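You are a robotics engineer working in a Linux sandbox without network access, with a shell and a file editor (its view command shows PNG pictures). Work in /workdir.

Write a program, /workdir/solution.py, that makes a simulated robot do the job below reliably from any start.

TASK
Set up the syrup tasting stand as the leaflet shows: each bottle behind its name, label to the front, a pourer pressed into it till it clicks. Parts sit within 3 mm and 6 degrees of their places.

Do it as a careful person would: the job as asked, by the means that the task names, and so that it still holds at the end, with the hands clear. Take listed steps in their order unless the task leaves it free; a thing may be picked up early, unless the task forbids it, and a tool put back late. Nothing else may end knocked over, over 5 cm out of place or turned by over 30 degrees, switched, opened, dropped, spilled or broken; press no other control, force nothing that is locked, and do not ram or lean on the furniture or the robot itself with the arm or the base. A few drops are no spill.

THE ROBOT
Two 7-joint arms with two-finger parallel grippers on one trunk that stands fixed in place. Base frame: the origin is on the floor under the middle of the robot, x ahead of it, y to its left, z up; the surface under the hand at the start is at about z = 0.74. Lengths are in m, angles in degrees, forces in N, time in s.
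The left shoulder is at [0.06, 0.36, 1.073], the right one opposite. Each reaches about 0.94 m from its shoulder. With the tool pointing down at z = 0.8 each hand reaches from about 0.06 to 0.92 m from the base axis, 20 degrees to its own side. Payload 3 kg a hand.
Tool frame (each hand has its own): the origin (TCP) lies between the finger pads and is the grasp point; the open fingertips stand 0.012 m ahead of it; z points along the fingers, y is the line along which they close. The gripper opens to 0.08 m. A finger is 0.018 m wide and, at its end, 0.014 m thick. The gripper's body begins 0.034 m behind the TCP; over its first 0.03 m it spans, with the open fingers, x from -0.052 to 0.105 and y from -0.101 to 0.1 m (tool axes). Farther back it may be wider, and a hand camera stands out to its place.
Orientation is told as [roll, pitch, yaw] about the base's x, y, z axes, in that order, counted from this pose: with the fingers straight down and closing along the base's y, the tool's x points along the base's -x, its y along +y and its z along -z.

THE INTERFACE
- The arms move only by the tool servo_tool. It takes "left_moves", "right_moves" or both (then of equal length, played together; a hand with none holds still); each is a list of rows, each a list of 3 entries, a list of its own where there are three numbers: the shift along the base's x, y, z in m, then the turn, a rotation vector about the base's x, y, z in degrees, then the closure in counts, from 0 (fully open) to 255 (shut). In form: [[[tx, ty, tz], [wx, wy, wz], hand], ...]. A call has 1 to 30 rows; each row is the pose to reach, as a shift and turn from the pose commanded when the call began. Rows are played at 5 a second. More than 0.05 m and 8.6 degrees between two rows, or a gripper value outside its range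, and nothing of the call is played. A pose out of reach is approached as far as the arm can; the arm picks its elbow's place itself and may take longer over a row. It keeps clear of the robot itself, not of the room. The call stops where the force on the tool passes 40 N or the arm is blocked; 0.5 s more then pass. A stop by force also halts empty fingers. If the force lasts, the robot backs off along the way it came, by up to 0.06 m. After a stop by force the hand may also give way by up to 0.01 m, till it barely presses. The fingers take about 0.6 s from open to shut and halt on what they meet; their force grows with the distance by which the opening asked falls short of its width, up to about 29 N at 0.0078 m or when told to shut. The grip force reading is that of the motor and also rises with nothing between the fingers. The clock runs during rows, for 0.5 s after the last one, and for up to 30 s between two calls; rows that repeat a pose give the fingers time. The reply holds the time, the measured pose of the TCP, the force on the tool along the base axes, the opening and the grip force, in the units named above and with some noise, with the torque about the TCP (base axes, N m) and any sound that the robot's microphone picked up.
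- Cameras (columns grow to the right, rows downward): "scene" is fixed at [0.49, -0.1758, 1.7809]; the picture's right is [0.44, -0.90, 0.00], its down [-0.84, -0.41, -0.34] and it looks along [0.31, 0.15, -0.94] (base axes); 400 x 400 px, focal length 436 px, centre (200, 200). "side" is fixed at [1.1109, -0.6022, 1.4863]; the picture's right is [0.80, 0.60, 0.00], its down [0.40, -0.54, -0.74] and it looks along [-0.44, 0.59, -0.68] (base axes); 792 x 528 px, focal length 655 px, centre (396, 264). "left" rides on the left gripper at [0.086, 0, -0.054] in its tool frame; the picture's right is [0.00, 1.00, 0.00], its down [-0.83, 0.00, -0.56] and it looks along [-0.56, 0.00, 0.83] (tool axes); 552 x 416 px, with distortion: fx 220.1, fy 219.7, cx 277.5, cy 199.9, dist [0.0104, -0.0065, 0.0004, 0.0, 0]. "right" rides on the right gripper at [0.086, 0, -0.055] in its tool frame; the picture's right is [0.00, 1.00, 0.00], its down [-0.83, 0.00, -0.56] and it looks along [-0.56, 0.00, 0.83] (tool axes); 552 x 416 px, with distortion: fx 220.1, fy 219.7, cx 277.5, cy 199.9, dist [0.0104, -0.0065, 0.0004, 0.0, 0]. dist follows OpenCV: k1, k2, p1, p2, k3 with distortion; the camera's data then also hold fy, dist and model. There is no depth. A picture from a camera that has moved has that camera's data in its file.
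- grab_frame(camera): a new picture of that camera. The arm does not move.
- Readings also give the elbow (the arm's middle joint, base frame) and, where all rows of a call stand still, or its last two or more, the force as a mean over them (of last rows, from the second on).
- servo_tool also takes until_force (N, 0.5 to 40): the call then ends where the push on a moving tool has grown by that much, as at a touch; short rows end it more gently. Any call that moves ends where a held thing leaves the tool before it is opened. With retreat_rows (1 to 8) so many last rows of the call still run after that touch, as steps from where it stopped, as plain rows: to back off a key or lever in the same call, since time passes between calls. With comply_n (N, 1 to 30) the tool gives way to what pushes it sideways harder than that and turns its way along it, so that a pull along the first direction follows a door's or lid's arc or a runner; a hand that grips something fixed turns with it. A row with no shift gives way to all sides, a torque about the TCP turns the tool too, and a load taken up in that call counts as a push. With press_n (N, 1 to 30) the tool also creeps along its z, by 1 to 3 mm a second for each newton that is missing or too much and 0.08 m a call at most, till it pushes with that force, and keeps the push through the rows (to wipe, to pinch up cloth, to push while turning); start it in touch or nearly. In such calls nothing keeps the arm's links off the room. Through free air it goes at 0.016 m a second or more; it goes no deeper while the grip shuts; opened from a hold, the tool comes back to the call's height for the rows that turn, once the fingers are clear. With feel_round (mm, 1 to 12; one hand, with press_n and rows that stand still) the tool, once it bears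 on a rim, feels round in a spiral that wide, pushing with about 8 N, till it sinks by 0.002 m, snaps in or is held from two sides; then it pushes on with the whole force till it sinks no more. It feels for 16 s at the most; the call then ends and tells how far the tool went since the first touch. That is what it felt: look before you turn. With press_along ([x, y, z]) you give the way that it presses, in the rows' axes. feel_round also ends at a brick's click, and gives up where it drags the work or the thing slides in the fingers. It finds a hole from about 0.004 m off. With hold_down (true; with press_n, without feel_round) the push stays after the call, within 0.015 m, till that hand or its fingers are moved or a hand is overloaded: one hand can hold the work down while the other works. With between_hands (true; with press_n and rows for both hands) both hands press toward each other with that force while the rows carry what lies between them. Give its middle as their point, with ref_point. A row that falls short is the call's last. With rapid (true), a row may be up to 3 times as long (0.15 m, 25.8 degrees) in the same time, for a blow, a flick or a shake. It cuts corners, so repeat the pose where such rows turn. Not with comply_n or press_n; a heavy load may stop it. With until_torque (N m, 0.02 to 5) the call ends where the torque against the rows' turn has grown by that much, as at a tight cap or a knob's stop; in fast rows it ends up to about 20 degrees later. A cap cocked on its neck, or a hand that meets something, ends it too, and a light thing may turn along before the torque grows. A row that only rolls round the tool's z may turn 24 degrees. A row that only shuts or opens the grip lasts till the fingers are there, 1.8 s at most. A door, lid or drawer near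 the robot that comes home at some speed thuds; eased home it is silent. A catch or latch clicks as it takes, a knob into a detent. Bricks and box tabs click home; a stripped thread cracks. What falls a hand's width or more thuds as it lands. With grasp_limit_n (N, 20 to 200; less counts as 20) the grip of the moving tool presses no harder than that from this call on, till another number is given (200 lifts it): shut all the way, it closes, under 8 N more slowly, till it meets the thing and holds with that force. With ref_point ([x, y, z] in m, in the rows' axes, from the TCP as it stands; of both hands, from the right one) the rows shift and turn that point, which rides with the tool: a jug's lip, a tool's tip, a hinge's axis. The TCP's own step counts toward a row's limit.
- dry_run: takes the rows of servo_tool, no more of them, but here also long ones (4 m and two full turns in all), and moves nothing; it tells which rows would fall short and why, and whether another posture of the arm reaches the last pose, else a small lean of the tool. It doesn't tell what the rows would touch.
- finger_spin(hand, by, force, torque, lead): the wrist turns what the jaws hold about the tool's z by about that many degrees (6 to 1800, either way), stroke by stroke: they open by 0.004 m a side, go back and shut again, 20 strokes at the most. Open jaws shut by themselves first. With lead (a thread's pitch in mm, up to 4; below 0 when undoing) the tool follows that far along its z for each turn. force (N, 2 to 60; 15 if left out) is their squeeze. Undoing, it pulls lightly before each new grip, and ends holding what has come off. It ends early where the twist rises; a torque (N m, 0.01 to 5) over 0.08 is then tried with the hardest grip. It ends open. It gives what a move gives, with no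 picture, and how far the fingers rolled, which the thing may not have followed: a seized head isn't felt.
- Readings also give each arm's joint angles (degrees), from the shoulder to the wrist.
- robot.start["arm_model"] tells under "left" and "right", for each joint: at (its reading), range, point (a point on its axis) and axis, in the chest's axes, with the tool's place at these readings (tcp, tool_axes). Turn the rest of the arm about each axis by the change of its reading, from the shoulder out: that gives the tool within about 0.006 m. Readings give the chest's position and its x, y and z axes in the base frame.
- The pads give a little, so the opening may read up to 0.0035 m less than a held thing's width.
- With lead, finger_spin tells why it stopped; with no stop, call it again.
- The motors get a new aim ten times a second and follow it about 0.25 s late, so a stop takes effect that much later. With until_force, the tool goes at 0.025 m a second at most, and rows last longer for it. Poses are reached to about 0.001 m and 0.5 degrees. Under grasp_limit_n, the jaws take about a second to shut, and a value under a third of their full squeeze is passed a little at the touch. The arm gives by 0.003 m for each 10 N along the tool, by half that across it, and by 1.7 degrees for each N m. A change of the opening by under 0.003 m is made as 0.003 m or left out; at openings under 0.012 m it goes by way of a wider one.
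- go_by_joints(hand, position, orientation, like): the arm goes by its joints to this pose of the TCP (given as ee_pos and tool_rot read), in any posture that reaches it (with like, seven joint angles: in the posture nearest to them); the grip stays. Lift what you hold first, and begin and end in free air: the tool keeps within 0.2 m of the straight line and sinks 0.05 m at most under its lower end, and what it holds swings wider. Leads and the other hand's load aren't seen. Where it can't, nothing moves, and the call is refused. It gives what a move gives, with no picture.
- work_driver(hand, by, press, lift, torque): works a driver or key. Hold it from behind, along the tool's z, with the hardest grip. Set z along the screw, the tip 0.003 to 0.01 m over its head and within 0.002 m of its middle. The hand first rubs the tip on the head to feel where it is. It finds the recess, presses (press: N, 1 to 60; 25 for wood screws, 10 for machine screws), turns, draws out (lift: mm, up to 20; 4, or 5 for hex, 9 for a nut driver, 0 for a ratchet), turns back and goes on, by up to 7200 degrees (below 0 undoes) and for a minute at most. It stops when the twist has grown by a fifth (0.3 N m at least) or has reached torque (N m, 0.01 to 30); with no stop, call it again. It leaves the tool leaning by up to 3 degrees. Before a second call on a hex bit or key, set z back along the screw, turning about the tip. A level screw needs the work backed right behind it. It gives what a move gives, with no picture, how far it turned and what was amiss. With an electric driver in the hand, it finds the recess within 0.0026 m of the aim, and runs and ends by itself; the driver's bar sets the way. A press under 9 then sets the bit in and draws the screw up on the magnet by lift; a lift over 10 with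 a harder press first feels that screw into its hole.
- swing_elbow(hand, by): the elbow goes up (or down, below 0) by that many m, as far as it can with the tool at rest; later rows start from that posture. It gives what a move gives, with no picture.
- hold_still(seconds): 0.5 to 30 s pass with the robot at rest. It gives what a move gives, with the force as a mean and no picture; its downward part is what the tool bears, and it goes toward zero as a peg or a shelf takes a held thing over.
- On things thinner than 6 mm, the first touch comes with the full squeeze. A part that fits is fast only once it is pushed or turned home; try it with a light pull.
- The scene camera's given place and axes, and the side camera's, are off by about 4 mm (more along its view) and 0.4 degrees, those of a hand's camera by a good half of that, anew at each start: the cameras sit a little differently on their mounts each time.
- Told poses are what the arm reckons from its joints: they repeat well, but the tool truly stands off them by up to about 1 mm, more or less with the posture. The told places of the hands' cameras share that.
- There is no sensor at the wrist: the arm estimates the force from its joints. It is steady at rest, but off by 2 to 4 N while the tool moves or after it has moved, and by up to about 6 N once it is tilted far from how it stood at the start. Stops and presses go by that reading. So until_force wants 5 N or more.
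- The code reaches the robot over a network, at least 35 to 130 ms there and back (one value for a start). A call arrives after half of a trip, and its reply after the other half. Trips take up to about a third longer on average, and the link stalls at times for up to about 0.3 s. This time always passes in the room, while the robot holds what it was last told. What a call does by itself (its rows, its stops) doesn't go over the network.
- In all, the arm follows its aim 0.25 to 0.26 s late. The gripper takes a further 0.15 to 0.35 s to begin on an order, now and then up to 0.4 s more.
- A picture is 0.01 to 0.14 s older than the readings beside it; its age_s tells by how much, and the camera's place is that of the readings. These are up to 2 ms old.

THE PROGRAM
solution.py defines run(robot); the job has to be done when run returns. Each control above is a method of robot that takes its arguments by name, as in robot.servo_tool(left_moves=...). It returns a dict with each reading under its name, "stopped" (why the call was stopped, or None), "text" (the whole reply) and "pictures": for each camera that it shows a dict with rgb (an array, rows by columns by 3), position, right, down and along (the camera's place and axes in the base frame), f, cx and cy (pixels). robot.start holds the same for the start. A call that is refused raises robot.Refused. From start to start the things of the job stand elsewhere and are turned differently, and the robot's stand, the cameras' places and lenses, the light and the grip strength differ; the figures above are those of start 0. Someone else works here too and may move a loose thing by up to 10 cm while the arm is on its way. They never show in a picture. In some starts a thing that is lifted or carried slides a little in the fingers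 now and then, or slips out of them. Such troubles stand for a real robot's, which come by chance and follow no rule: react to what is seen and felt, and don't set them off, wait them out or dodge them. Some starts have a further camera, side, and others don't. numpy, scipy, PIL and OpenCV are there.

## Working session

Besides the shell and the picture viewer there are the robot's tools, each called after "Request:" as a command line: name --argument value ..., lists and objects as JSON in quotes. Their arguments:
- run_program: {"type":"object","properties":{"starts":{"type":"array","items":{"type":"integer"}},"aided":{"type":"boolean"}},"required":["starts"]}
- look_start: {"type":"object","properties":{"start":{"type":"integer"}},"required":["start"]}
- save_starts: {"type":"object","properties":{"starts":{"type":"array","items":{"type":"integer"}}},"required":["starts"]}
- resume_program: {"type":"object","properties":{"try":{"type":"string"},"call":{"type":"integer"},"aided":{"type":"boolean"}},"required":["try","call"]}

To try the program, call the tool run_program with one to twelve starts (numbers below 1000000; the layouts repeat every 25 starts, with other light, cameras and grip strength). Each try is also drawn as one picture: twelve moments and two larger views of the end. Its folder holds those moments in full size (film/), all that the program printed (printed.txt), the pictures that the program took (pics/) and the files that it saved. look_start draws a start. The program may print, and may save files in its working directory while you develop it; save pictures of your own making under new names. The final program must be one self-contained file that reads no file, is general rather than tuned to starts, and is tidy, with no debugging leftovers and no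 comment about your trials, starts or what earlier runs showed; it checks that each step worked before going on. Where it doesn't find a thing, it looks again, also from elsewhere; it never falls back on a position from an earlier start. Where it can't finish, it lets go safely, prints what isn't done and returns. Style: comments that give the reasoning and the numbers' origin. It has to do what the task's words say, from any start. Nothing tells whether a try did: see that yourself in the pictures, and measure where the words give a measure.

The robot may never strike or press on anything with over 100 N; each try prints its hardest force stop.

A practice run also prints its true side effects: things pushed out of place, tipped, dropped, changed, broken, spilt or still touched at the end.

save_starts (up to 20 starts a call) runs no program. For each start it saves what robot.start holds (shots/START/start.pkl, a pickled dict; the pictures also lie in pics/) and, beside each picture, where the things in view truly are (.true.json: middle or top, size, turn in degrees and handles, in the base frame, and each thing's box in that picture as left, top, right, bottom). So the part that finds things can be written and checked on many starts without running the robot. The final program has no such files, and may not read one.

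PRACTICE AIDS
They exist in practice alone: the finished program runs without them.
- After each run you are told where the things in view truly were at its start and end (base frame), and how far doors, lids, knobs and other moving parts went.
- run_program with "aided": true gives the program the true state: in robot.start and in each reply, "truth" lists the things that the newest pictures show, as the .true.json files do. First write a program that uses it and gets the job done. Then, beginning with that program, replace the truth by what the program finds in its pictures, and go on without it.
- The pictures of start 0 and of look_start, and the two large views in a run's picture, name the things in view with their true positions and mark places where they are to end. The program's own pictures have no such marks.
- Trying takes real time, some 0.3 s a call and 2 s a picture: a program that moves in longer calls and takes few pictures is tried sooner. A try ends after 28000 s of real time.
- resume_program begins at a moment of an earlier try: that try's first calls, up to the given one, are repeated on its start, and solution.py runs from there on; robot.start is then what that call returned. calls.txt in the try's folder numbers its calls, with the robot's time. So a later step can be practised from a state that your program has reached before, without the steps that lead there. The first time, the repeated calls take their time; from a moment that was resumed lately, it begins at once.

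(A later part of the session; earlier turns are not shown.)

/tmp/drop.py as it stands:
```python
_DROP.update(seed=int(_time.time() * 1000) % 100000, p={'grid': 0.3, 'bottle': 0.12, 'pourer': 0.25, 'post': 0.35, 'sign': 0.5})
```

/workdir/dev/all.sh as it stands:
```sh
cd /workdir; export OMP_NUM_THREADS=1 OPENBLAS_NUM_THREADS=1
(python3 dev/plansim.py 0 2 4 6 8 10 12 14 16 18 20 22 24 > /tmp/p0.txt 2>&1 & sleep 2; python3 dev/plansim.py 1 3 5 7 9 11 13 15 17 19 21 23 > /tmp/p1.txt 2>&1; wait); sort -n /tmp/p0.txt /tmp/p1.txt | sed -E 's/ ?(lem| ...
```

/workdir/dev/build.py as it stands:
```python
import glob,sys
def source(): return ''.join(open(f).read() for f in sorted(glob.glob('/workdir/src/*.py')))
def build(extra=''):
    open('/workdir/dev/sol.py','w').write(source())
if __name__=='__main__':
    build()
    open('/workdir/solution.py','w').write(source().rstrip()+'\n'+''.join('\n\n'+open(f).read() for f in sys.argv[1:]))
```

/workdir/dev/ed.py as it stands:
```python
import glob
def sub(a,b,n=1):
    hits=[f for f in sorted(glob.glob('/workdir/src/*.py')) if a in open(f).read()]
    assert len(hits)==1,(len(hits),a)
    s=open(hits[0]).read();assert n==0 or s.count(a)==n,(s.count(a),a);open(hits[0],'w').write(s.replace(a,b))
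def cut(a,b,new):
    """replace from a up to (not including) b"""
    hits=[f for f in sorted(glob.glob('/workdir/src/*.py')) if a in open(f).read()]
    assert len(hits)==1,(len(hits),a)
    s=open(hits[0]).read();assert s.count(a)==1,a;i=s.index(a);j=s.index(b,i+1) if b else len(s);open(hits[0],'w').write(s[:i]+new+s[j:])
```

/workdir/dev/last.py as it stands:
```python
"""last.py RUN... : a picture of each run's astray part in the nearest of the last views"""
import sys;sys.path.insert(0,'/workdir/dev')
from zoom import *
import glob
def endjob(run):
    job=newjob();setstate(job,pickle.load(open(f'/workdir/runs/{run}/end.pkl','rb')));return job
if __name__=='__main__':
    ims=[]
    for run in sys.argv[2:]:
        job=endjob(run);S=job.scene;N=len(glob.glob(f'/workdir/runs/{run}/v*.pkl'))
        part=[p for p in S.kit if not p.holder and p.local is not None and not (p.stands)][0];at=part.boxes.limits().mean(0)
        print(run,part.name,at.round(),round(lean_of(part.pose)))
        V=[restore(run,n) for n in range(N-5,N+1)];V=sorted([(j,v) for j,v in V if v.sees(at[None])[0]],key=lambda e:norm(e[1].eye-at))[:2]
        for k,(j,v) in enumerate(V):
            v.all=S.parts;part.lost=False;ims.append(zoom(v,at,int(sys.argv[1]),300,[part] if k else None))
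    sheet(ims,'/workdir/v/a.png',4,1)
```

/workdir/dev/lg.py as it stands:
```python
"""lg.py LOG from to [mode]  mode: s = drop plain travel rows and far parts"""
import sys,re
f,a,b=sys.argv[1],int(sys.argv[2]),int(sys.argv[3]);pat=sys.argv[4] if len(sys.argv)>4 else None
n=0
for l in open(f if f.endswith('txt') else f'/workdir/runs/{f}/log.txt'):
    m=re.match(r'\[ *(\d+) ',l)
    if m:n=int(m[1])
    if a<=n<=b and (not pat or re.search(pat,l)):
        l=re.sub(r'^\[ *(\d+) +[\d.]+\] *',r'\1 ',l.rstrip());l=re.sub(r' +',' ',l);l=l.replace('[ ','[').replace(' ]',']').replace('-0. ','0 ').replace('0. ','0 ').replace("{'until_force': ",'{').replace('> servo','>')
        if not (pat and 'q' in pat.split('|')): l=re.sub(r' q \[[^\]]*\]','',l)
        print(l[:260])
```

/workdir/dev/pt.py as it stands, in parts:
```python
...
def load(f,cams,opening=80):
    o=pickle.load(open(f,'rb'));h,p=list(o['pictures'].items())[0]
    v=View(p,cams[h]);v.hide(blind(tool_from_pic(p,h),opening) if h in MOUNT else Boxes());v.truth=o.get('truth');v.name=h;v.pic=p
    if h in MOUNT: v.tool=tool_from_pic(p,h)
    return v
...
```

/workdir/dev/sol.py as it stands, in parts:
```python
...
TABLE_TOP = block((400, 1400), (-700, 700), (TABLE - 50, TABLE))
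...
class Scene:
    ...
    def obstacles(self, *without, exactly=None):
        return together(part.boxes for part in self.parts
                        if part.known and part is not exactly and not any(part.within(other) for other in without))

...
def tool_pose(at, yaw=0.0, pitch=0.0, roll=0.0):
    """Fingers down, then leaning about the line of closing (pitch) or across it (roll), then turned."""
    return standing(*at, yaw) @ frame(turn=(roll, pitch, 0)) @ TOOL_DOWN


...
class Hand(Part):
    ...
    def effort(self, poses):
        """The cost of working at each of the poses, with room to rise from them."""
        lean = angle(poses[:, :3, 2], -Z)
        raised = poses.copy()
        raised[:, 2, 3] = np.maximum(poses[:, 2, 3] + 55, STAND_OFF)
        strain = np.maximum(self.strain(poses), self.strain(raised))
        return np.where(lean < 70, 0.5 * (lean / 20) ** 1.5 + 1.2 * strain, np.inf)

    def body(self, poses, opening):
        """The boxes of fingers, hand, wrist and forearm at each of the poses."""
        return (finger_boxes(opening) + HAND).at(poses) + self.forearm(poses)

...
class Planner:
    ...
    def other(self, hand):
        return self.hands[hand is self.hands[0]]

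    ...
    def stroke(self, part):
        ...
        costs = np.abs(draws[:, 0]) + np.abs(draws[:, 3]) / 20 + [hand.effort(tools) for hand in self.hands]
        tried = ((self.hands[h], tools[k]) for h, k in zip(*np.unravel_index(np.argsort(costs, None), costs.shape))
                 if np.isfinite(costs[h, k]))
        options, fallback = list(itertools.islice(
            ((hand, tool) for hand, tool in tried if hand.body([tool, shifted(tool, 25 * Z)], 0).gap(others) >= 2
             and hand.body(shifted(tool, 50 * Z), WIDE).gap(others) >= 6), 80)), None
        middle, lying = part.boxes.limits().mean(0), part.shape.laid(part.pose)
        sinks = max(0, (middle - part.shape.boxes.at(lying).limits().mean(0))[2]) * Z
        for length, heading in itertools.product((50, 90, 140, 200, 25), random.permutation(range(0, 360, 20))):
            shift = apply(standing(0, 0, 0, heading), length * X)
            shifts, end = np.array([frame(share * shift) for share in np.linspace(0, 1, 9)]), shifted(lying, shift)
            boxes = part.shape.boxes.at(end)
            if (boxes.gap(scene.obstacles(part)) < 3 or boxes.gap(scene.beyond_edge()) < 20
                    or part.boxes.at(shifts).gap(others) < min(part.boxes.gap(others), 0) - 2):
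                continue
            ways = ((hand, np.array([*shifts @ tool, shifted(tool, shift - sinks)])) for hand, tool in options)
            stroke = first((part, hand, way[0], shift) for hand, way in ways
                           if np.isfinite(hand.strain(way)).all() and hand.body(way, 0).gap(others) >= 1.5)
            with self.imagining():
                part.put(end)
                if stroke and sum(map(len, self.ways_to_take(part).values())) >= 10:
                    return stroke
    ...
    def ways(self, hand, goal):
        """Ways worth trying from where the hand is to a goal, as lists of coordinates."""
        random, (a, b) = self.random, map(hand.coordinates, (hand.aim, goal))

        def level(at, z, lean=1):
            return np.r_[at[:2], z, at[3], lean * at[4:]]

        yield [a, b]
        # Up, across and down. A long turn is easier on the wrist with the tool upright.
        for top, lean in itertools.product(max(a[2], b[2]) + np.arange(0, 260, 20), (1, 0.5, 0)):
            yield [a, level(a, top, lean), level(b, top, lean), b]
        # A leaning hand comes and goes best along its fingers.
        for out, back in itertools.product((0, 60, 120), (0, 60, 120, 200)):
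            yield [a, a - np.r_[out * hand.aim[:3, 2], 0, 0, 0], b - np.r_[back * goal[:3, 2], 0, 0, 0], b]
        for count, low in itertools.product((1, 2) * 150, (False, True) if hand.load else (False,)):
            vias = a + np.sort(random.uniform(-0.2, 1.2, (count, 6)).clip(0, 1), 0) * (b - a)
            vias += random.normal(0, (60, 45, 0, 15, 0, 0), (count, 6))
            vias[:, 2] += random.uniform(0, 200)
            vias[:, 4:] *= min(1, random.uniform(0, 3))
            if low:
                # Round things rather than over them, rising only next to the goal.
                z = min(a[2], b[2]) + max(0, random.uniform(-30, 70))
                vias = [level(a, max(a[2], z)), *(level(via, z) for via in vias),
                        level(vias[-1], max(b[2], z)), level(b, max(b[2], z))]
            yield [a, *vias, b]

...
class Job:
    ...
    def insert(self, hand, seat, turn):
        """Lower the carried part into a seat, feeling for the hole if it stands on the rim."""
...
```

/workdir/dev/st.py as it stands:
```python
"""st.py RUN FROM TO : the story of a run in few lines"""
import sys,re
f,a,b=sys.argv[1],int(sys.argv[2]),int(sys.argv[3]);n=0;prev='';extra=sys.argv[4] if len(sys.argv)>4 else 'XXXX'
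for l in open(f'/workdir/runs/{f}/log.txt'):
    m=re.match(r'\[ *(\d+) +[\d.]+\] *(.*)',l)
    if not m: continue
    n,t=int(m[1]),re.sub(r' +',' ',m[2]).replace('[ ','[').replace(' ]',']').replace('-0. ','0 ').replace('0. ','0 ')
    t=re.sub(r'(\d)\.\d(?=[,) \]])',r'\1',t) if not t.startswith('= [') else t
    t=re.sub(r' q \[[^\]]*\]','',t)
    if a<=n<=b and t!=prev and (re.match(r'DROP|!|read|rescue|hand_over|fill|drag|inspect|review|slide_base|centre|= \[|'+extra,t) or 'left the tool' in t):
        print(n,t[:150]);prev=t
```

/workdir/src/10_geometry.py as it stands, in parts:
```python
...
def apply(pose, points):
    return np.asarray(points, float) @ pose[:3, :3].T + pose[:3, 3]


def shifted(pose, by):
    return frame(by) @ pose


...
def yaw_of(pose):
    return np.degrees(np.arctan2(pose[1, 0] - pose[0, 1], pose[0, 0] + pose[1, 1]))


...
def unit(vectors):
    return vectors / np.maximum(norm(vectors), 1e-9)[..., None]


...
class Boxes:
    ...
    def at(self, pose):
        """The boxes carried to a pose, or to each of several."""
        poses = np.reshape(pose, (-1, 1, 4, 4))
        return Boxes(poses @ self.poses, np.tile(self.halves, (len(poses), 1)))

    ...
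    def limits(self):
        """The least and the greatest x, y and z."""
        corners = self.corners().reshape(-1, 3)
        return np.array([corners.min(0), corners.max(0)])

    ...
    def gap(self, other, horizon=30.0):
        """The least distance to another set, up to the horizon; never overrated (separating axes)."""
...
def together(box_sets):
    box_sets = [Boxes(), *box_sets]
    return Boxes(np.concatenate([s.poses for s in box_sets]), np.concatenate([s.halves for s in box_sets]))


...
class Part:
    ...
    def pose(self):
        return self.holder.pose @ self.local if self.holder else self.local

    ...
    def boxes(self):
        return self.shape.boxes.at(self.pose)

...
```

```bash
cd /workdir && cat > /tmp/a.py <<'E'
import sys;sys.path.insert(0,'/workdir/dev')
from last import *
for run in ('020_start65','020_start64'):
    job=endjob(run);S,P=job.scene,job.planner
    part=[p for p in S.kit if not p.holder and p.local is not None and not (p.stands)][0];part.lost=False
    print(run,[(q.name,q.pose[:2,3].round(),round(yaw_of(q.pose)),round(q.boxes.gap(part.boxes,200))) for q in (S.base,S.rest,S.leaflet,S.post_block)],part.boxes.limits().round())
    random=P.random;bulk=0;others,pose,half=S.obstacles(part)+TABLE_TOP,part.boxes.poses[0],part.boxes.halves[0]
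    draws = random.uniform((-0.95, 0, -60, -40), (0.95, 360, 60, 40), (6000, 4))
    tools = np.array([tool_pose(apply(pose, share * (half - half.min()) * (half == half.max())) + half.min() * Z,*angles) for share, *angles in draws])
    tips = np.c_[np.clip(-5 * tools[:, 2, :2], -1, 1) * (8, 13), np.full(len(tools), 12)]
    tools[:, :3, 3] -= np.einsum('pij,pj->pi', tools[:, :3, :3], tips)
    for h in job.hands:
        e=h.effort(tools);ok=np.nonzero(np.isfinite(e))[0];C=collections.Counter()
        for k in ok:
            t=tools[k];C[' '.join(sorted({q.name[:7] for q in S.parts if q is not part and h.body([t,shifted(t,25*Z)],0).gap(q.boxes)<2}|{'W'+q.name[:7] for q in S.parts if q is not part and h.body([shifted(t,50*Z)],80).gap(q.boxes)<6}|({'table'} if h.body(t,0).gap(TABLE_TOP)<2 else set())))]+=1
        print(h.name,len(ok),C.most_common(5))
E
python3 /tmp/a.py | cut -c1-420; python3 dev/st.py 020_start65 0 3000 'DROP|drag' | tail -12
```

```text
020_start65 [('base', array([684.,  -3.]), -92, 119), ('sign rest', array([857., 257.]), -90, -1), ('leaflet', array([951., 217.]), -72, -12), ('post block', array([ 889., -202.]), -109, 200)] [[846.  91. 740.]
 [942. 412. 772.]]
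left 813 [('', 172), ('leaflet', 79), ('Wleaflet leaflet', 65), ('Wpost post', 50), ('sign re', 35)]
right 0 []
020_start64 [('base', array([704.,  27.]), -74, 40), ('sign rest', array([861., 323.]), -94, 200), ('leaflet', array([909., 379.]), -90, 140), ('post block', array([ 881., -146.]), -54, 43)] [[815. -94. 740.]
 [951.  43. 759.]]
left 176 [('Wmint bo Wpourer Wrose bo base lemon b mint bo pourer rose bo table', 5), ('Wpost Wpourer lemon b post pourer rose bo', 4), ('Wpourer base lemon b mint bo pourer rose bo table', 4), ('Wgrape b Wpourer grape b lemon b pourer rose bo', 3), ('Wgrape b Wpourer grape b lemon b mint bo pourer rose bo', 3)]
right 138 [('Wcaramel Wgrape b Wpost Wpourer base caramel grape b post pourer table', 10), ('Wcaramel Wgrape b Wpost Wpourer base caramel grape b post post bl pourer table', 9), ('Wpost post pourer', 5), ('Wgrape b Wpost Wpourer base caramel grape b post pourer', 4), ('Wpost grape b post pourer', 3)]
551 read sign .
551 = [-4.8 4.8] 0.0s
551 rescue sign
551 ! nothing can be done with the sign
561 read sign .
561 = [-4.8 4.8] 0.0s
561 rescue sign
561 ! nothing can be done with the sign
571 read sign .
571 = [-4.8 4.8] 0.0s
571 rescue sign
571 ! nothing can be done with the sign
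```

```bash
cd /workdir && n=$(python3 dev/lg.py 020_start65 0 3000 'DROP sign' | head -1 | cut -d' ' -f1); python3 dev/st.py 020_start65 $((n-14)) 545 '> |= True|fit [3-9]v' | cut -c1-150 | grep -v '^[0-9]* = True' | head -50;  python3 dev/st.py 020_start65 0 $n 'XX' | grep -E 'drag|!|DROP'
```

```text
505 > servo r 21r [529 -559 1050] [0 0 -0] F [-0 2 -1] w31 
506 > servo l 22r [622 56 988] [-0 -0 -161] F [-0 0 0] w80 
507 > servo l 4r [633 -1 982] [-0 -0 -179] F [-0 -0 -0] w80 
508 = [0 0 0 0.] 0.0s
509 > servo l 16r [653 81 1112] [0 -0 -80] F [-2 -0 -1] w80 
510 = [0 0 0 0.] 0.0s
510 = [0 0 0 -0.2] 0.0s
510 = [0 0 0 0.] 0.0s
510 fill left sign G(0,0,42 y0 l0)w3 turn 0 cost 1.2
511 > servo l 11r [836 256 866] [11 0 -89] F [0 -0 -1] w80 
513 > servo l 3r [835 255 841] [12. 0 -90.] F [-0 0 0.] w80 
515 > servo l 1r [835 255 841] [12. 0 -90.] F [-0 0 0.] w48 
516 > servo l 3r {'until_force': 7.0} [835 255 841] [12. 0 -90.] F [-0 0 0.] w48 
517 > servo l 13r {'until_force': 7.0} [846 256 790] [12. 0 -90.] F [0 0 -0] w48 
518 > servo l 1r [846 256 792.] [11 0 -90.] F [-0 0 3] w3 
519 > servo l 7r [839 256. 823] [12. 0 -90.] F [-0 0 -1] w4 
519 DROP sign
520 > servo l 5r [840 173 967] [11. 0 -95] F [0 0 -0] w10 
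521 > servo l 1r [840 172 967.] [10 0 -95] F [0 -0 -0] w0 
522 ! the sign slipped out of the fingers
523 > servo l 17r [802 228 998] [-0 -0 -0] F [0 -0 -1] w80 
525 > servo l 11r [711 114 1031] [-0 -20 40] F [-0 0 0] w80 
526 > swing l 0r {'by': 0.2} [711 115 1031] [-0 -20 40] F [0 0 0] w80 
528 > servo l 8r [592. 228 1101] [0 -19 0] F [-0 -0 0] w80 
529 fit 3v #103: sign d[-9 10 -0.][0 0 2] n438 s0.16 E[-33 -12 14.] l0 -5 t107
529 fit 3v #103: sign d[-10 4 4.][-0 -3. -0.] n439 s0.16 E[-38 -9 18.] l3 -8 t107
529 fit 3v #103: sign d[-0 0 -3][-2 -0 -0] n476 s0.91 E[2 0 0] l71 178 t107
529 fit 3v #103: sign d[9 6 13][0 -0 2] n483 s0.53 E[-4 -0 -9] l133 5 t107
529 fit 3v #103: sign d[-1. 5. 13.][13 -0 0] n479 s0.92 E[1 0 0] l109 2 t107
529 fit 3v #103: sign d[-0 8 8][15 2 -2] n462 s0.30 E[-7 -1 8] l165 -168 t107
529 fit 3v #103: sign d[8 -8 10][-17 -1 -1.] n463 s0.30 E[-5. -1. 5] l165 10 t107
530 > servo l 11r [840 270 894] [0 -20 -20.] F [-0 0 -0] w80 
531 fit 4v #104: sign d[-0 -1. 0.][0 0 -0] n615 s0.09 E[30 3 14.] l0 178 t107
531 fit 4v #104: sign d[0 -0 0][-1 -0 -0] n654 s0.87 E[1 -0 0] l73 178 t107
531 fit 4v #104: sign d[-11 -0 -3][-4 1 0] n654 s0.87 E[1 0 0] l73 178 t107
531 fit 4v #104: sign d[-10 4 -4][7 -1 -0] n654 s0.87 E[1 -0 0] l73 -1 t107
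531 fit 4v #104: sign d[-20 4 -6][0 4. 2] n654 s0.87 E[1 0 0] l73 178 t107
531 fit 4v #104: sign d[-23 -2. 0][-2. -0 -0] n707 s0.74 E[-0 -8 3] l108 4 t107
531 fit 4v #104: sign d[1 0 -13][5. 1 -1] n675 s0.41 E[-9 31 -3.] l54 -0 t107
531 read sign .
531 = [-2.7 2.7] 0.0s
531 rescue sign
531 ! nothing can be done with the sign
532 > servo l 5r [808. 322 945] [-0 -19 -39] F [1 -0 -0] w80 
534 > servo l 8r [765 473 1074] [0 -20 -60.] F [-0 0 -0] w80 
536 > servo l 8r [653 338 1075.] [-0 -20 -20.] F [0 -0 -0] w80 
537 fit 3v #107: sign d[-0 6 -0.][0 0 -3] n463 s0.28 E[-20 -2 14.] l0 -0 t107
537 fit 3v #107: sign d[-0 -2. -2][-0 -0 0] n528 s0.87 E[-0 0 2] l108 4 t107
537 fit 3v #107: sign d[-7 4 3][7 0 0] n531 s0.87 E[-0 0 3.] l108 4 t107
537 fit 3v #107: sign d[0 -4 2][-3 9 2.] n534 s0.34 E[-13 2 7] l137 -153 t107
101 DROP grape bottle
104 ! the grape bottle slipped out of the fingers
208 DROP pourer
211 ! the pourer slipped out of the fingers
231 ! the fingers did not get hold of the pourer
251 ! the fingers did not get hold of the pourer
261 drag pourer right (674,-159,804 y-67 l15) [-84 -30 0.]
436 DROP post
439 ! the post slipped out of the fingers
482 DROP post
485 ! the post slipped out of the fingers
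519 DROP sign
```

```bash
cd /workdir && cat > /tmp/e.py <<'E'
import sys;sys.path.insert(0,'/workdir/dev')
from ed import *
sub('''        for length, heading in itertools.product((50, 90, 140, 200, 25), random.permutation(range(0, 360, 20))):
''','''        # It can be drawn over a block that it rests on.
        under = [other for other in self.blocks if other.boxes.gap(part.boxes) < 1 < sinks[2]]
        passed = together(other.boxes for other in scene.parts if other.known and other not in (part, *under))
        for length, heading in itertools.product((50, 90, 140, 200, 25), random.permutation(range(0, 360, 20))):
'''.replace('self.blocks','(scene.pourer_block, scene.post_block, scene.rest)').replace("        under = [other for other in (scene.pourer_block, scene.post_block, scene.rest) if","        under = [other for other in (scene.pourer_block, scene.post_block, scene.rest)\n                 if"))
sub('''part.boxes.at(shifts).gap(others) < min(part.boxes.gap(others), 0) - 2)''','''part.boxes.at(shifts).gap(passed) < min(part.boxes.gap(passed), 0) - 2)''')
E
python3 /tmp/e.py; timeout 500 python3 dev/why.py 020_start65 | grep -v -E '^  (left|right)'; n=$(python3 dev/lg.py 020_start66 0 3000 'DROP caramel' | tail -1 | cut -d' ' -f1); python3 dev/st.py 020_start66 0 3000 | grep -E '!|DROP|rescue|hand_over|drag' | head -20;  python3 dev/st.py 020_start66 $((n-6)) $((n+3)) '> '; python3 - <<'E'
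import pickle
print(pickle.load(open('/workdir/runs/020_start66/end.pkl','rb'))['edge'])
E
```

```text
020_start65 sign
  drag ('left', array([-153.,  129.,    0.])) [('put_right', False), ('meeting', False), ('lay_aside', False)]
32 DROP drip grid
35 ! the drip grid slipped out of the fingers
253 DROP caramel bottle
256 ! the caramel bottle slipped out of the fingers
288 ! the caramel bottle is nowhere to be seen
319 ! the caramel bottle is nowhere to be seen
350 ! the caramel bottle is nowhere to be seen
382 ! the caramel bottle is nowhere to be seen
415 ! the caramel bottle is nowhere to be seen
248 > servo r 1r [610 199 870] [0 -0 -138] F [-0 2 0] w52 
249 > servo r 3r {'until_force': 7.0} [610 202 872] [0 -0 -137] F [-1 1 -0] w52 
250 > servo r 15r {'until_force': 7.0} [611 202 809] [0 -0 -137] F [-2 1 0] w52 
251 > servo r 1r [611 202 810] [0 0 -137] F [2. 2 1] w38 
252 > servo r 5r [610 201 832] [0 -0 -137] F [-0 2 -4] w38 
253 > servo r 6r [611 202 958] [0 -0 -137] F [0 1 -1] w38 
253 DROP caramel bottle
254 > servo r 13r [667 -73. 958] [-0 0 132.] F [1 1 0] w45 heard: thud, thud, thud
255 > servo r 1r [667 -73 958] [-0 0 132] F [0 3 1.] w0 heard: thud
256 ! the caramel bottle slipped out of the fingers
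531.0
```

```bash
cd /workdir && bash dev/all.sh | cut -c1-200
```

```text
0 16s driR1.5 PARK- BASE(830,-134,10)[r15:0.6] graR0.0^151 sigL1.0 (662,-62,-92) ['149r52', '126r86', '34r40']
1 16s driL0.3 BASE(745,1,-92)[r15:0.1] lemR0.9^183 posR1.0 sigL0.2 (661,-11,-92) ['123r54', '107r93', '36r40']
2 19s driR0.5 PARK- BASE(801,-211,4)[r15:0.1] carL2.3 PARK- sigL1.2 (645,-79,-92) ['181r76', '107r88', '38r41']
3 18s driR0.8 PARK-lemL1.4 BASE(816,-87,-175)[r15:0.1]^154 pouR2.5c sigL0.7 (648,-15,-91) ['127r41', '109r91', '37r41']
4 15s driL0.3 BASE(721,19,-80)[l15:0.1] posR1.0 sigL2.6 (661,-17,-92) ['118r41', '116r92', '34r40']
5 16s driL0.3 BASE(748,-9,-95)[r15:0.1] carL1.0 pouR2.5c sigL3.4 (664,-57,-89) ['126r34', '118r90', '34r40']
6 28s PARK-driR2.0 BASE(811,25,13)[l15:0.6] driR0.0 PARK- posR1.8 sigL0.2 (619,73,-89) ['161r54', '112r84', '34r40']
7 15s driL0.0 BASE(738,-37,-89)[r15:0.1] posR1.0 posR1.3 sigL0.6 (654,-37,-89) ['101r44', '103r85', '49r42']
8 17s PARK-driL2.6 driR2.5 BASE(908,-183,24)[r15:0.6] sigL0.2 (620,-27,-90) ['126r42', '119r84', '40r42']
9 21s driL0.0 BASE(717,23,-86)[l15:0.1] PARK-^168 PARK-^157 sigL0.6 (633,-1,-92) ['154r56', '103r90', '35r41']
10 16s driR1.7 BASE(848,-40,-163)[r15:0.6] sigL0.4 (656,-16,-91) ['105r39', '111r84', '34r40']
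11 20s driR0.8 PARK-lemL1.0 PARK- BASE(807,-116,170)[r15:0.1] carL1.0^157 sigL2.2 (675,-44,-88) ['220r40', '104r89', '38r42']
12 18s PARK-driR7.0^203 driR0.3^208 BASE(702,-35,-87)[l15:0.1] graR0.0 posR1.3 sigL2.1 (690,-35,-93) ['113r40', '101r83', '37r41']
13 18s driR2.0 BASE(887,-73,-20)[r15:0.6] BASE(731,-49,-56)[l15:0.1]^203 sigL1.2 (659,-61,-92) ['105r38', '115r90', '35r41']
14 16s driL0.0 BASE(714,88,-85)[l15:0.1] PARK-^168 posR1.1 posR2.1p30 sigL0.6 (690,52,-67) ['132r63', '98r84', '39r41']
15 16s driL0.0 BASE(754,-3,-92)[l15:0.1] posR1.1 posR2.4p30 sigL1.0 (682,-3,-92) ['133r45', '113r88', '33r40']
16 19s driR0.4 PARK-carL1.0^167 BASE(838,-192,2)[r15:0.1] PARK- carR0.0^166 sigL1.5 (670,-84,-88) ['177r54', '105r91', '37r41']
17 17s driL0.0 BASE(768,0,-95)[l15:0.1] graL1.1 posR1.2 sigL1.2 (660,12,-89) ['109r43', '109r87', '37r41']
18 14s driR0.0 BASE(787,-28,-80)[r15:0.1]^154 posR1.3 sigL2.0 (655,-40,-92) ['104r36', '108r87', '51r42']
19 15s driL0.0 BASE(710,12,-88)[l15:0.1] sigL0.2 (650,-0,-88) ['122r44', '103r83', '33r40']
20 14s driL1.9 BASE(841,-22,158)[r15:0.6]^152 sigL0.7 (661,-22,-88) ['117r41', '112r89', '33r40']
21 15s driR1.1 BASE(850,-48,-14)[r15:0.6] rosL1.2^161 posR1.6 sigL0.2 (658,12,-92) ['128r38', '100r86', '37r41']
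22 19s driR0.8 PARK-lemL1.4 PARK- BASE(833,-55,-23)[r15:0.6] lemL1.3 posR1.0 sigL0.2 (665,-19,-89) ['180r31', '119r90', '37r41']
23 15s driL0.0 BASE(757,81,-92)[l15:0.1] carL1.1^152 posR2.4p30 sigL1.7 (625,81,-92) ['108r38', '115r84', '39r41']
24 27s BASE(676,25,-100)[l15:0.1] PARK-driL6.4 driL0.4 pouR2.5c sigL2.2 (628,25,-88) ['112r35', '130r80', '35r41']
```

```bash
cd /workdir && export OMP_NUM_THREADS=1 OPENBLAS_NUM_THREADS=1; (timeout 560 python3 dev/fallsim.py post 3 0 1 2 3 4 5 6 7 > /tmp/f0.txt 2>&1 & sleep 2; timeout 560 python3 dev/fallsim.py sign 3 0 1 2 3 4 5 6 7 > /tmp/f1.txt 2>&1; wait); cat /tmp/f0.txt /tmp/f1.txt | sed -E "s/ \([0-9,-]+\) \[.*//; s/@\[[^]]*\]//" | cut -c1-190
```

```text
  post block(831,-387,-31) gap 30 0 7s READ PASSR9.1w18p90 posL1.7p30
  post block(843,-360,-23) gap 30 0 7s READ PASSR9.6w18p90 posL1.7p30
  post block(821,-301,-119) gap 30 0 7s READ [0 places []] PASSR8.7w18p90 posL1.7p30
  table(799,-301,152) gap 22 1 7s READ [0 places []] PASSR7.2w18p90 posL0.6 [True [762. -72. 964.  -5.  -1. -57.] [] > [ 706. -153.  940. -182.   20.    0.] [('caramel', 16)] s[0.04] o30] !t
  table(767,-180,10) gap 17 1 3s READ PASSR8.5w18p85 posL1.6
  post block(860,-355,73) gap 30 1 4s READ PASSR7.6w18p60 posL1.0p30
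  post block(839,-321,-114) gap 30 2 3s READ PASSR6.8w18p80 posL0.2
  table(769,-423,38) gap 9 2 4s READ PASSR6.3w18p80 posL0.2
  table(854,-264,-61) gap 22 2 4s READ PASSR7.4w18p70 posL0.5
  post block(817,-278,-149) gap 3 3 4s READ [0 places []] PASSR6.9w18p80 posL0.2
  table(766,-93,-10) gap 29 3 13s READ DRAG[47. 17.  0.]p9 PASSR7.0w18p65 posL0.3
  post block(827,-285,-100) gap 18 3 2s READ PASSR8.1w18p80 posL0.2^153
  table(751,-266,-164) gap 3 4 6s READ [0 places []] PASSR6.6w18p70 posL0.8
  table(783,-166,178) gap 6 4 6s READ [0 places []] DRAG[ -9. -49.   0.]p0 PASSR8.3w18p60 posL1.1p30
  table(749,-203,171) gap 20 4 7s READ [0 places []] PASSR6.5w18p70 posL0.8
  base(728,-182,-9) gap 6 5 9s READ PASSR8.1w18p75 posL0.5
  table(730,-260,-24) gap 4 5 6s READ PASSR7.3w18p100 posL0.2
  table(847,-167,-131) gap 30 5 5s READ [0 places []] PASSR8.6w18p80 posL0.2
  post block(779,-154,119) gap 29 6 3s READ [0 places []] PASSR7.4w18p80 posL0.2
  table(805,-21,-54) gap 26 6 11s READ DRAG[-9. 49.  0.]p6 STRAIN LAY-posL5.0p90 PASSL7.1w18p90 posR0.9p30
  table(843,-119,-134) gap 3 6 13s READ [0 places []] DRAG[-9. 49.  0.]p55 STRAIN STRAIN DRAG[25. 43.  0.]p38 DRAG[-47.  17.   0.]p47 PASSL7.5w18p60 posR0.9p30^156
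  table(733,-233,-46) gap 8 7 4s READ PASSR9.3w18p60 posL1.4p30^257
  table(952,-299,168) gap 18 7 13s READ [0 places []] DRAG[ -9. -49.   0.]p53 STRAIN DRAG[-25. -43.   0.]p34 STRAIN DRAG[-85. -31.   0.]p33 PASSR8.3w18p90 posL0.9p30 [True [758. -73. 963.  -
  table(815,-289,-136) gap 19 7 7s READ [0 places []] PASSR7.2w18p90 posL0.9p30 [True [758. -73. 963.  -8.  -2. -57.] [] > [ 706. -176.  940. -179.   30.    0.] [('caramel', 16)] s[0.] o30] 
  sign rest(823,128,130) gap 18 0 2s PASSL8.3w60p90 sigR0.0
  sign rest(824,129,-109) gap 11 0 2s !nothing can be done with the sign! FAIL
  sign rest(799,168,-76) gap 30 0 5s PASSL8.3w60p90 sigR0.0
  table(792,86,-76) gap 11 1 4s PASSL9.3w60p90 sigR0.0
  sign rest(835,303,101) gap 30 1 3s PASSL8.3w60p90 sigR0.0
  sign rest(849,280,-65) gap 15 1 4s PASSL8.6w60p90 sigR0.0
  sign rest(819,161,-114) gap 10 2 5s PASSL10.1w60p90 STRAIN STRAIN sigR0.0
  sign rest(810,185,-109) gap 13 2 9s PASSL9.4w60p90 sigR0.0
  sign rest(808,170,96) gap 30 2 3s PASSL8.2w60p90 sigR0.0
  table(784,166,-10) gap 3 3 9s DRAG[-9. 49.  0.]p11 PASSL9.3w60p90 sigR0.0
  sign rest(856,297,-105) gap 30 3 6s PASSL9.2w60p90 sigR0.0
  sign rest(872,338,-93) gap 30 3 11s DRAG[-90.   0.   0.]p20 PASSL8.9w60p90 sigR0.0
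  table(724,185,-178) gap 5 4 6s PASSL9.2w60p90 sigR0.0
  table(794,114,-94) gap 25 4 4s PASSL8.7w60p90 sigR0.0
  table(832,48,-83) gap 30 4 3s PASSL10.2w60p90 sigR0.0
  table(812,48,98) gap 30 5 4s PASSL9.6w60p90 sigR0.0
  sign rest(893,119,114) gap 15 5 3s PASSL9.3w60p90 sigR0.0
  sign rest(922,173,-103) gap 15 5 1s !nothing can be done with the sign! FAIL
  table(764,134,91) gap 17 6 11s PASSL8.5w60p90 sigR0.0
  table(759,227,127) gap 23 6 3s PASSL8.4w60p90 sigR0.0
  table(780,222,-37) gap 9 6 2s PASSL10.8w60p90 sigR0.0
  sign rest(837,246,-111) gap 30 7 7s PASSL13.9w60p90 sigR0.0
  table(774,230,116) gap 22 7 2s PASSL8.1w60p90 sigR0.0
  sign rest(851,333,90) gap 30 7 3s PASSL9.7w60p90 sigR0.0
```

```bash
cd /workdir && cat > /tmp/e.py <<'E'
import sys;sys.path.insert(0,'/workdir/dev')
from ed import *
cut("        def level(at, z, lean=1):","        # A leaning hand comes and goes",'''        def level(at, z, lean=1, pull=0):
            return np.r_[at[:2] + pull * unit(hand.shoulder[:2] - at[:2]), z, at[3], lean * at[4:]]

        yield [a, b]
        # Up, across and down. A long turn is easier on the wrist with the tool upright, and nearer to the shoulder.
        for top, (lean, pull) in itertools.product(max(a[2], b[2]) + np.arange(0, 260, 20),
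                                                   ((1, 0), (0.5, 0), (0, 0), (0.5, 60), (0, 60), (0, 120))):
            yield [a, level(a, top, lean, pull), level(b, top, lean, pull), b]
            if pull:
                yield [a, level(a, top), level(a, top, lean, pull), level(b, top, lean, pull), level(b, top), b]
''')
E
python3 /tmp/e.py; timeout 560 python3 dev/fallsim.py post 3 1 7 | sed -E "s/ \([0-9,-]+\) \[.*//; s/@\[[^]]*\]//" | cut -c1-250; python3 dev/build.py dev/tail.py /tmp/drop.py
```

```text
  table(799,-301,152) gap 22 1 6s READ [0 places []] PASSR7.2w18p90 posL0.6^258
  table(767,-180,10) gap 17 1 4s READ PASSR8.5w18p85 posL1.6
  post block(860,-355,73) gap 30 1 4s READ PASSR7.6w18p60 posL1.0p30
  table(733,-233,-46) gap 8 7 4s READ PASSR9.3w18p60 posL1.4p30^257
  table(952,-299,168) gap 18 7 12s READ [0 places []] DRAG[ -9. -49.   0.]p53 STRAIN DRAG[-25. -43.   0.]p34 STRAIN DRAG[-85. -31.   0.]p33 PASSR8.3w18p90 posL0.9p30^263
  table(815,-289,-136) gap 19 7 6s READ [0 places []] PASSR7.2w18p90 posL0.9p30^263
```

```bash
cd /workdir && ls && wc -l src/*.py solution.py && tail -60 solution.py
```

```text
dev
pics
runs
shots
solution.py
src
src_014
src_017
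src_019
src_020
start0
v
   364 src/10_geometry.py
   121 src/20_shapes.py
   215 src/30_vision.py
   298 src/40_scene.py
   208 src/50_hand.py
   612 src/60_plan.py
   457 src/70_job.py
  2430 solution.py
  4705 total
Job.__init__ = _init2
_run = run
def run(robot):
    try: _run(_Robot(robot))
    except Exception: L(_tb.format_exc()); print(_tb.format_exc()[-600:])
    L('end'); _pk.dump(_state(), open('end.pkl', 'wb'))
_RES = None; _DROP = dict(seed=0, p={}, most=9, stop=None, collect=False)
_play = Hand.play
def _play2(self, poses, **k):
    if self.load and self.load.name in _DROP.get('armed', {}) and not k:
        pts = np.array([self.aim, *poses])[:, :3, 3]; way = np.cumsum(norm(np.diff(pts, axis=0))); left = _DROP['armed'][self.load.name]
        if way[-1] < left: _DROP['armed'][self.load.name] -= way[-1]
        else:
            del _DROP['armed'][self.load.name]; i = max(0, int((way < left).sum()) - 2); poses = (poses + poses[-1:] * 5)[i - min(i, 16):i + 5] if i <= 16 else None
            wide = int(255 * (1 - min(80, self.opening + 7) / 80))
            if poses:
                rows = [[((q - self.aim)[:3, 3] / 1000).tolist(), rotation_vector(q @ inverse(self.aim)).tolist(), 255 if j < i else wide] for j, q in enumerate(poses)]
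                L('DROP', self.load.name); self._read(self.robot.servo_tool(**{f'{self.name}_moves': rows})); start = self.aim; self.aim = self.pose
                self._read(self.robot.servo_tool(**{f'{self.name}_moves': [[[0, 0, 0], [0, 0, 0], 255]]})); self._slipped(poses[max(0, len(poses) - 4)])
            return False
    return _play(self, poses, **k)
Hand.play = _play2
_take = Job.take
def _take2(self, hand, part, grasp):
    _DROP.setdefault('rng', np.random.default_rng(_DROP['seed'])); r = _DROP['rng']; _DROP['armed'] = {}; key = part.name.split()[-1]
    astray = part in self.scene.astray(); goal = _take(self, hand, part, grasp); n = _DROP.setdefault('n', collections.Counter())
    if not astray and r.random() < _DROP['p'].get(key, 0) and n[part] < _DROP.get('each', 1):
        n[part] += 1; far = norm((part.pose - self.scene.base.pose)[:2, 3]) + 150
        _DROP['armed'][part.name] = _DROP.get('at') or (r.uniform(25, 130) if r.random() < .55 else r.uniform(70, far))
    return goal
Job.take = _take2
_step = Job.step
def _step2(self):
    if _DROP['stop'] and sum(p.seat is not None for p in self.scene.kit) >= _DROP['stop'] and not self.scene.astray(): return False
    if _DROP['collect'] and (lost := [p for p in self.scene.kit if p.lost]):
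        V = []
        for _ in range(2): self.find_near(lost[0], V); lost[0].lost = True
        self.review(); return False
    return _step(self)
Job.step = _step2
def _init3(self, robot):
    if _RES:
        robot.start = {**_RES['start'], **robot.hold_still(seconds=0.5)}
    _init2(self, robot)
    if _RES:
        pool = list(self.scene.parts); P = []; A = lambda x: None if x is None else np.array(x)
        for n, *_ in _RES['parts']: P.append(next(q for q in pool if q.name == n)); pool.remove(P[-1])
        seats = [s for x in self.planner.steps for s in x]; H = P + [h.jaws for h in self.hands]
        for p, (n, l, h, lost, seat) in zip(P, _RES['parts']):
            p.local, p.holder, p.lost, p.seat = A(l), None if h is None else H[h], lost, None if seat is None else seats[seat]
            if seat is not None or p.nominal is None: p.nominal = p.local
        for h, (l, j, o, ld, c, i), w in zip(self.hands, _RES['hands'], _RES['white']):
            h.camera.correction, h.camera.information, h.camera.white = A(c), A(i), np.float32(w); h.jaws.local = A(j); h.load = None if ld is None else P[ld]
            if h.load: h.asked = 0; h.grasp = Grasp(np.eye(4), 0, 0, stiff=False)
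        self.scene.unread = {P[k] for k in _RES['unread']}; self.scene.front_edge = _RES['edge']
        if self.scene.bottles[0].seat: self.base_spot = self.scene.base.pose
Job.__init__ = _init3


_DROP.update(seed=int(_time.time() * 1000) % 100000, p={'grid': 0.3, 'bottle': 0.12, 'pourer': 0.25, 'post': 0.35, 'sign': 0.5})
```

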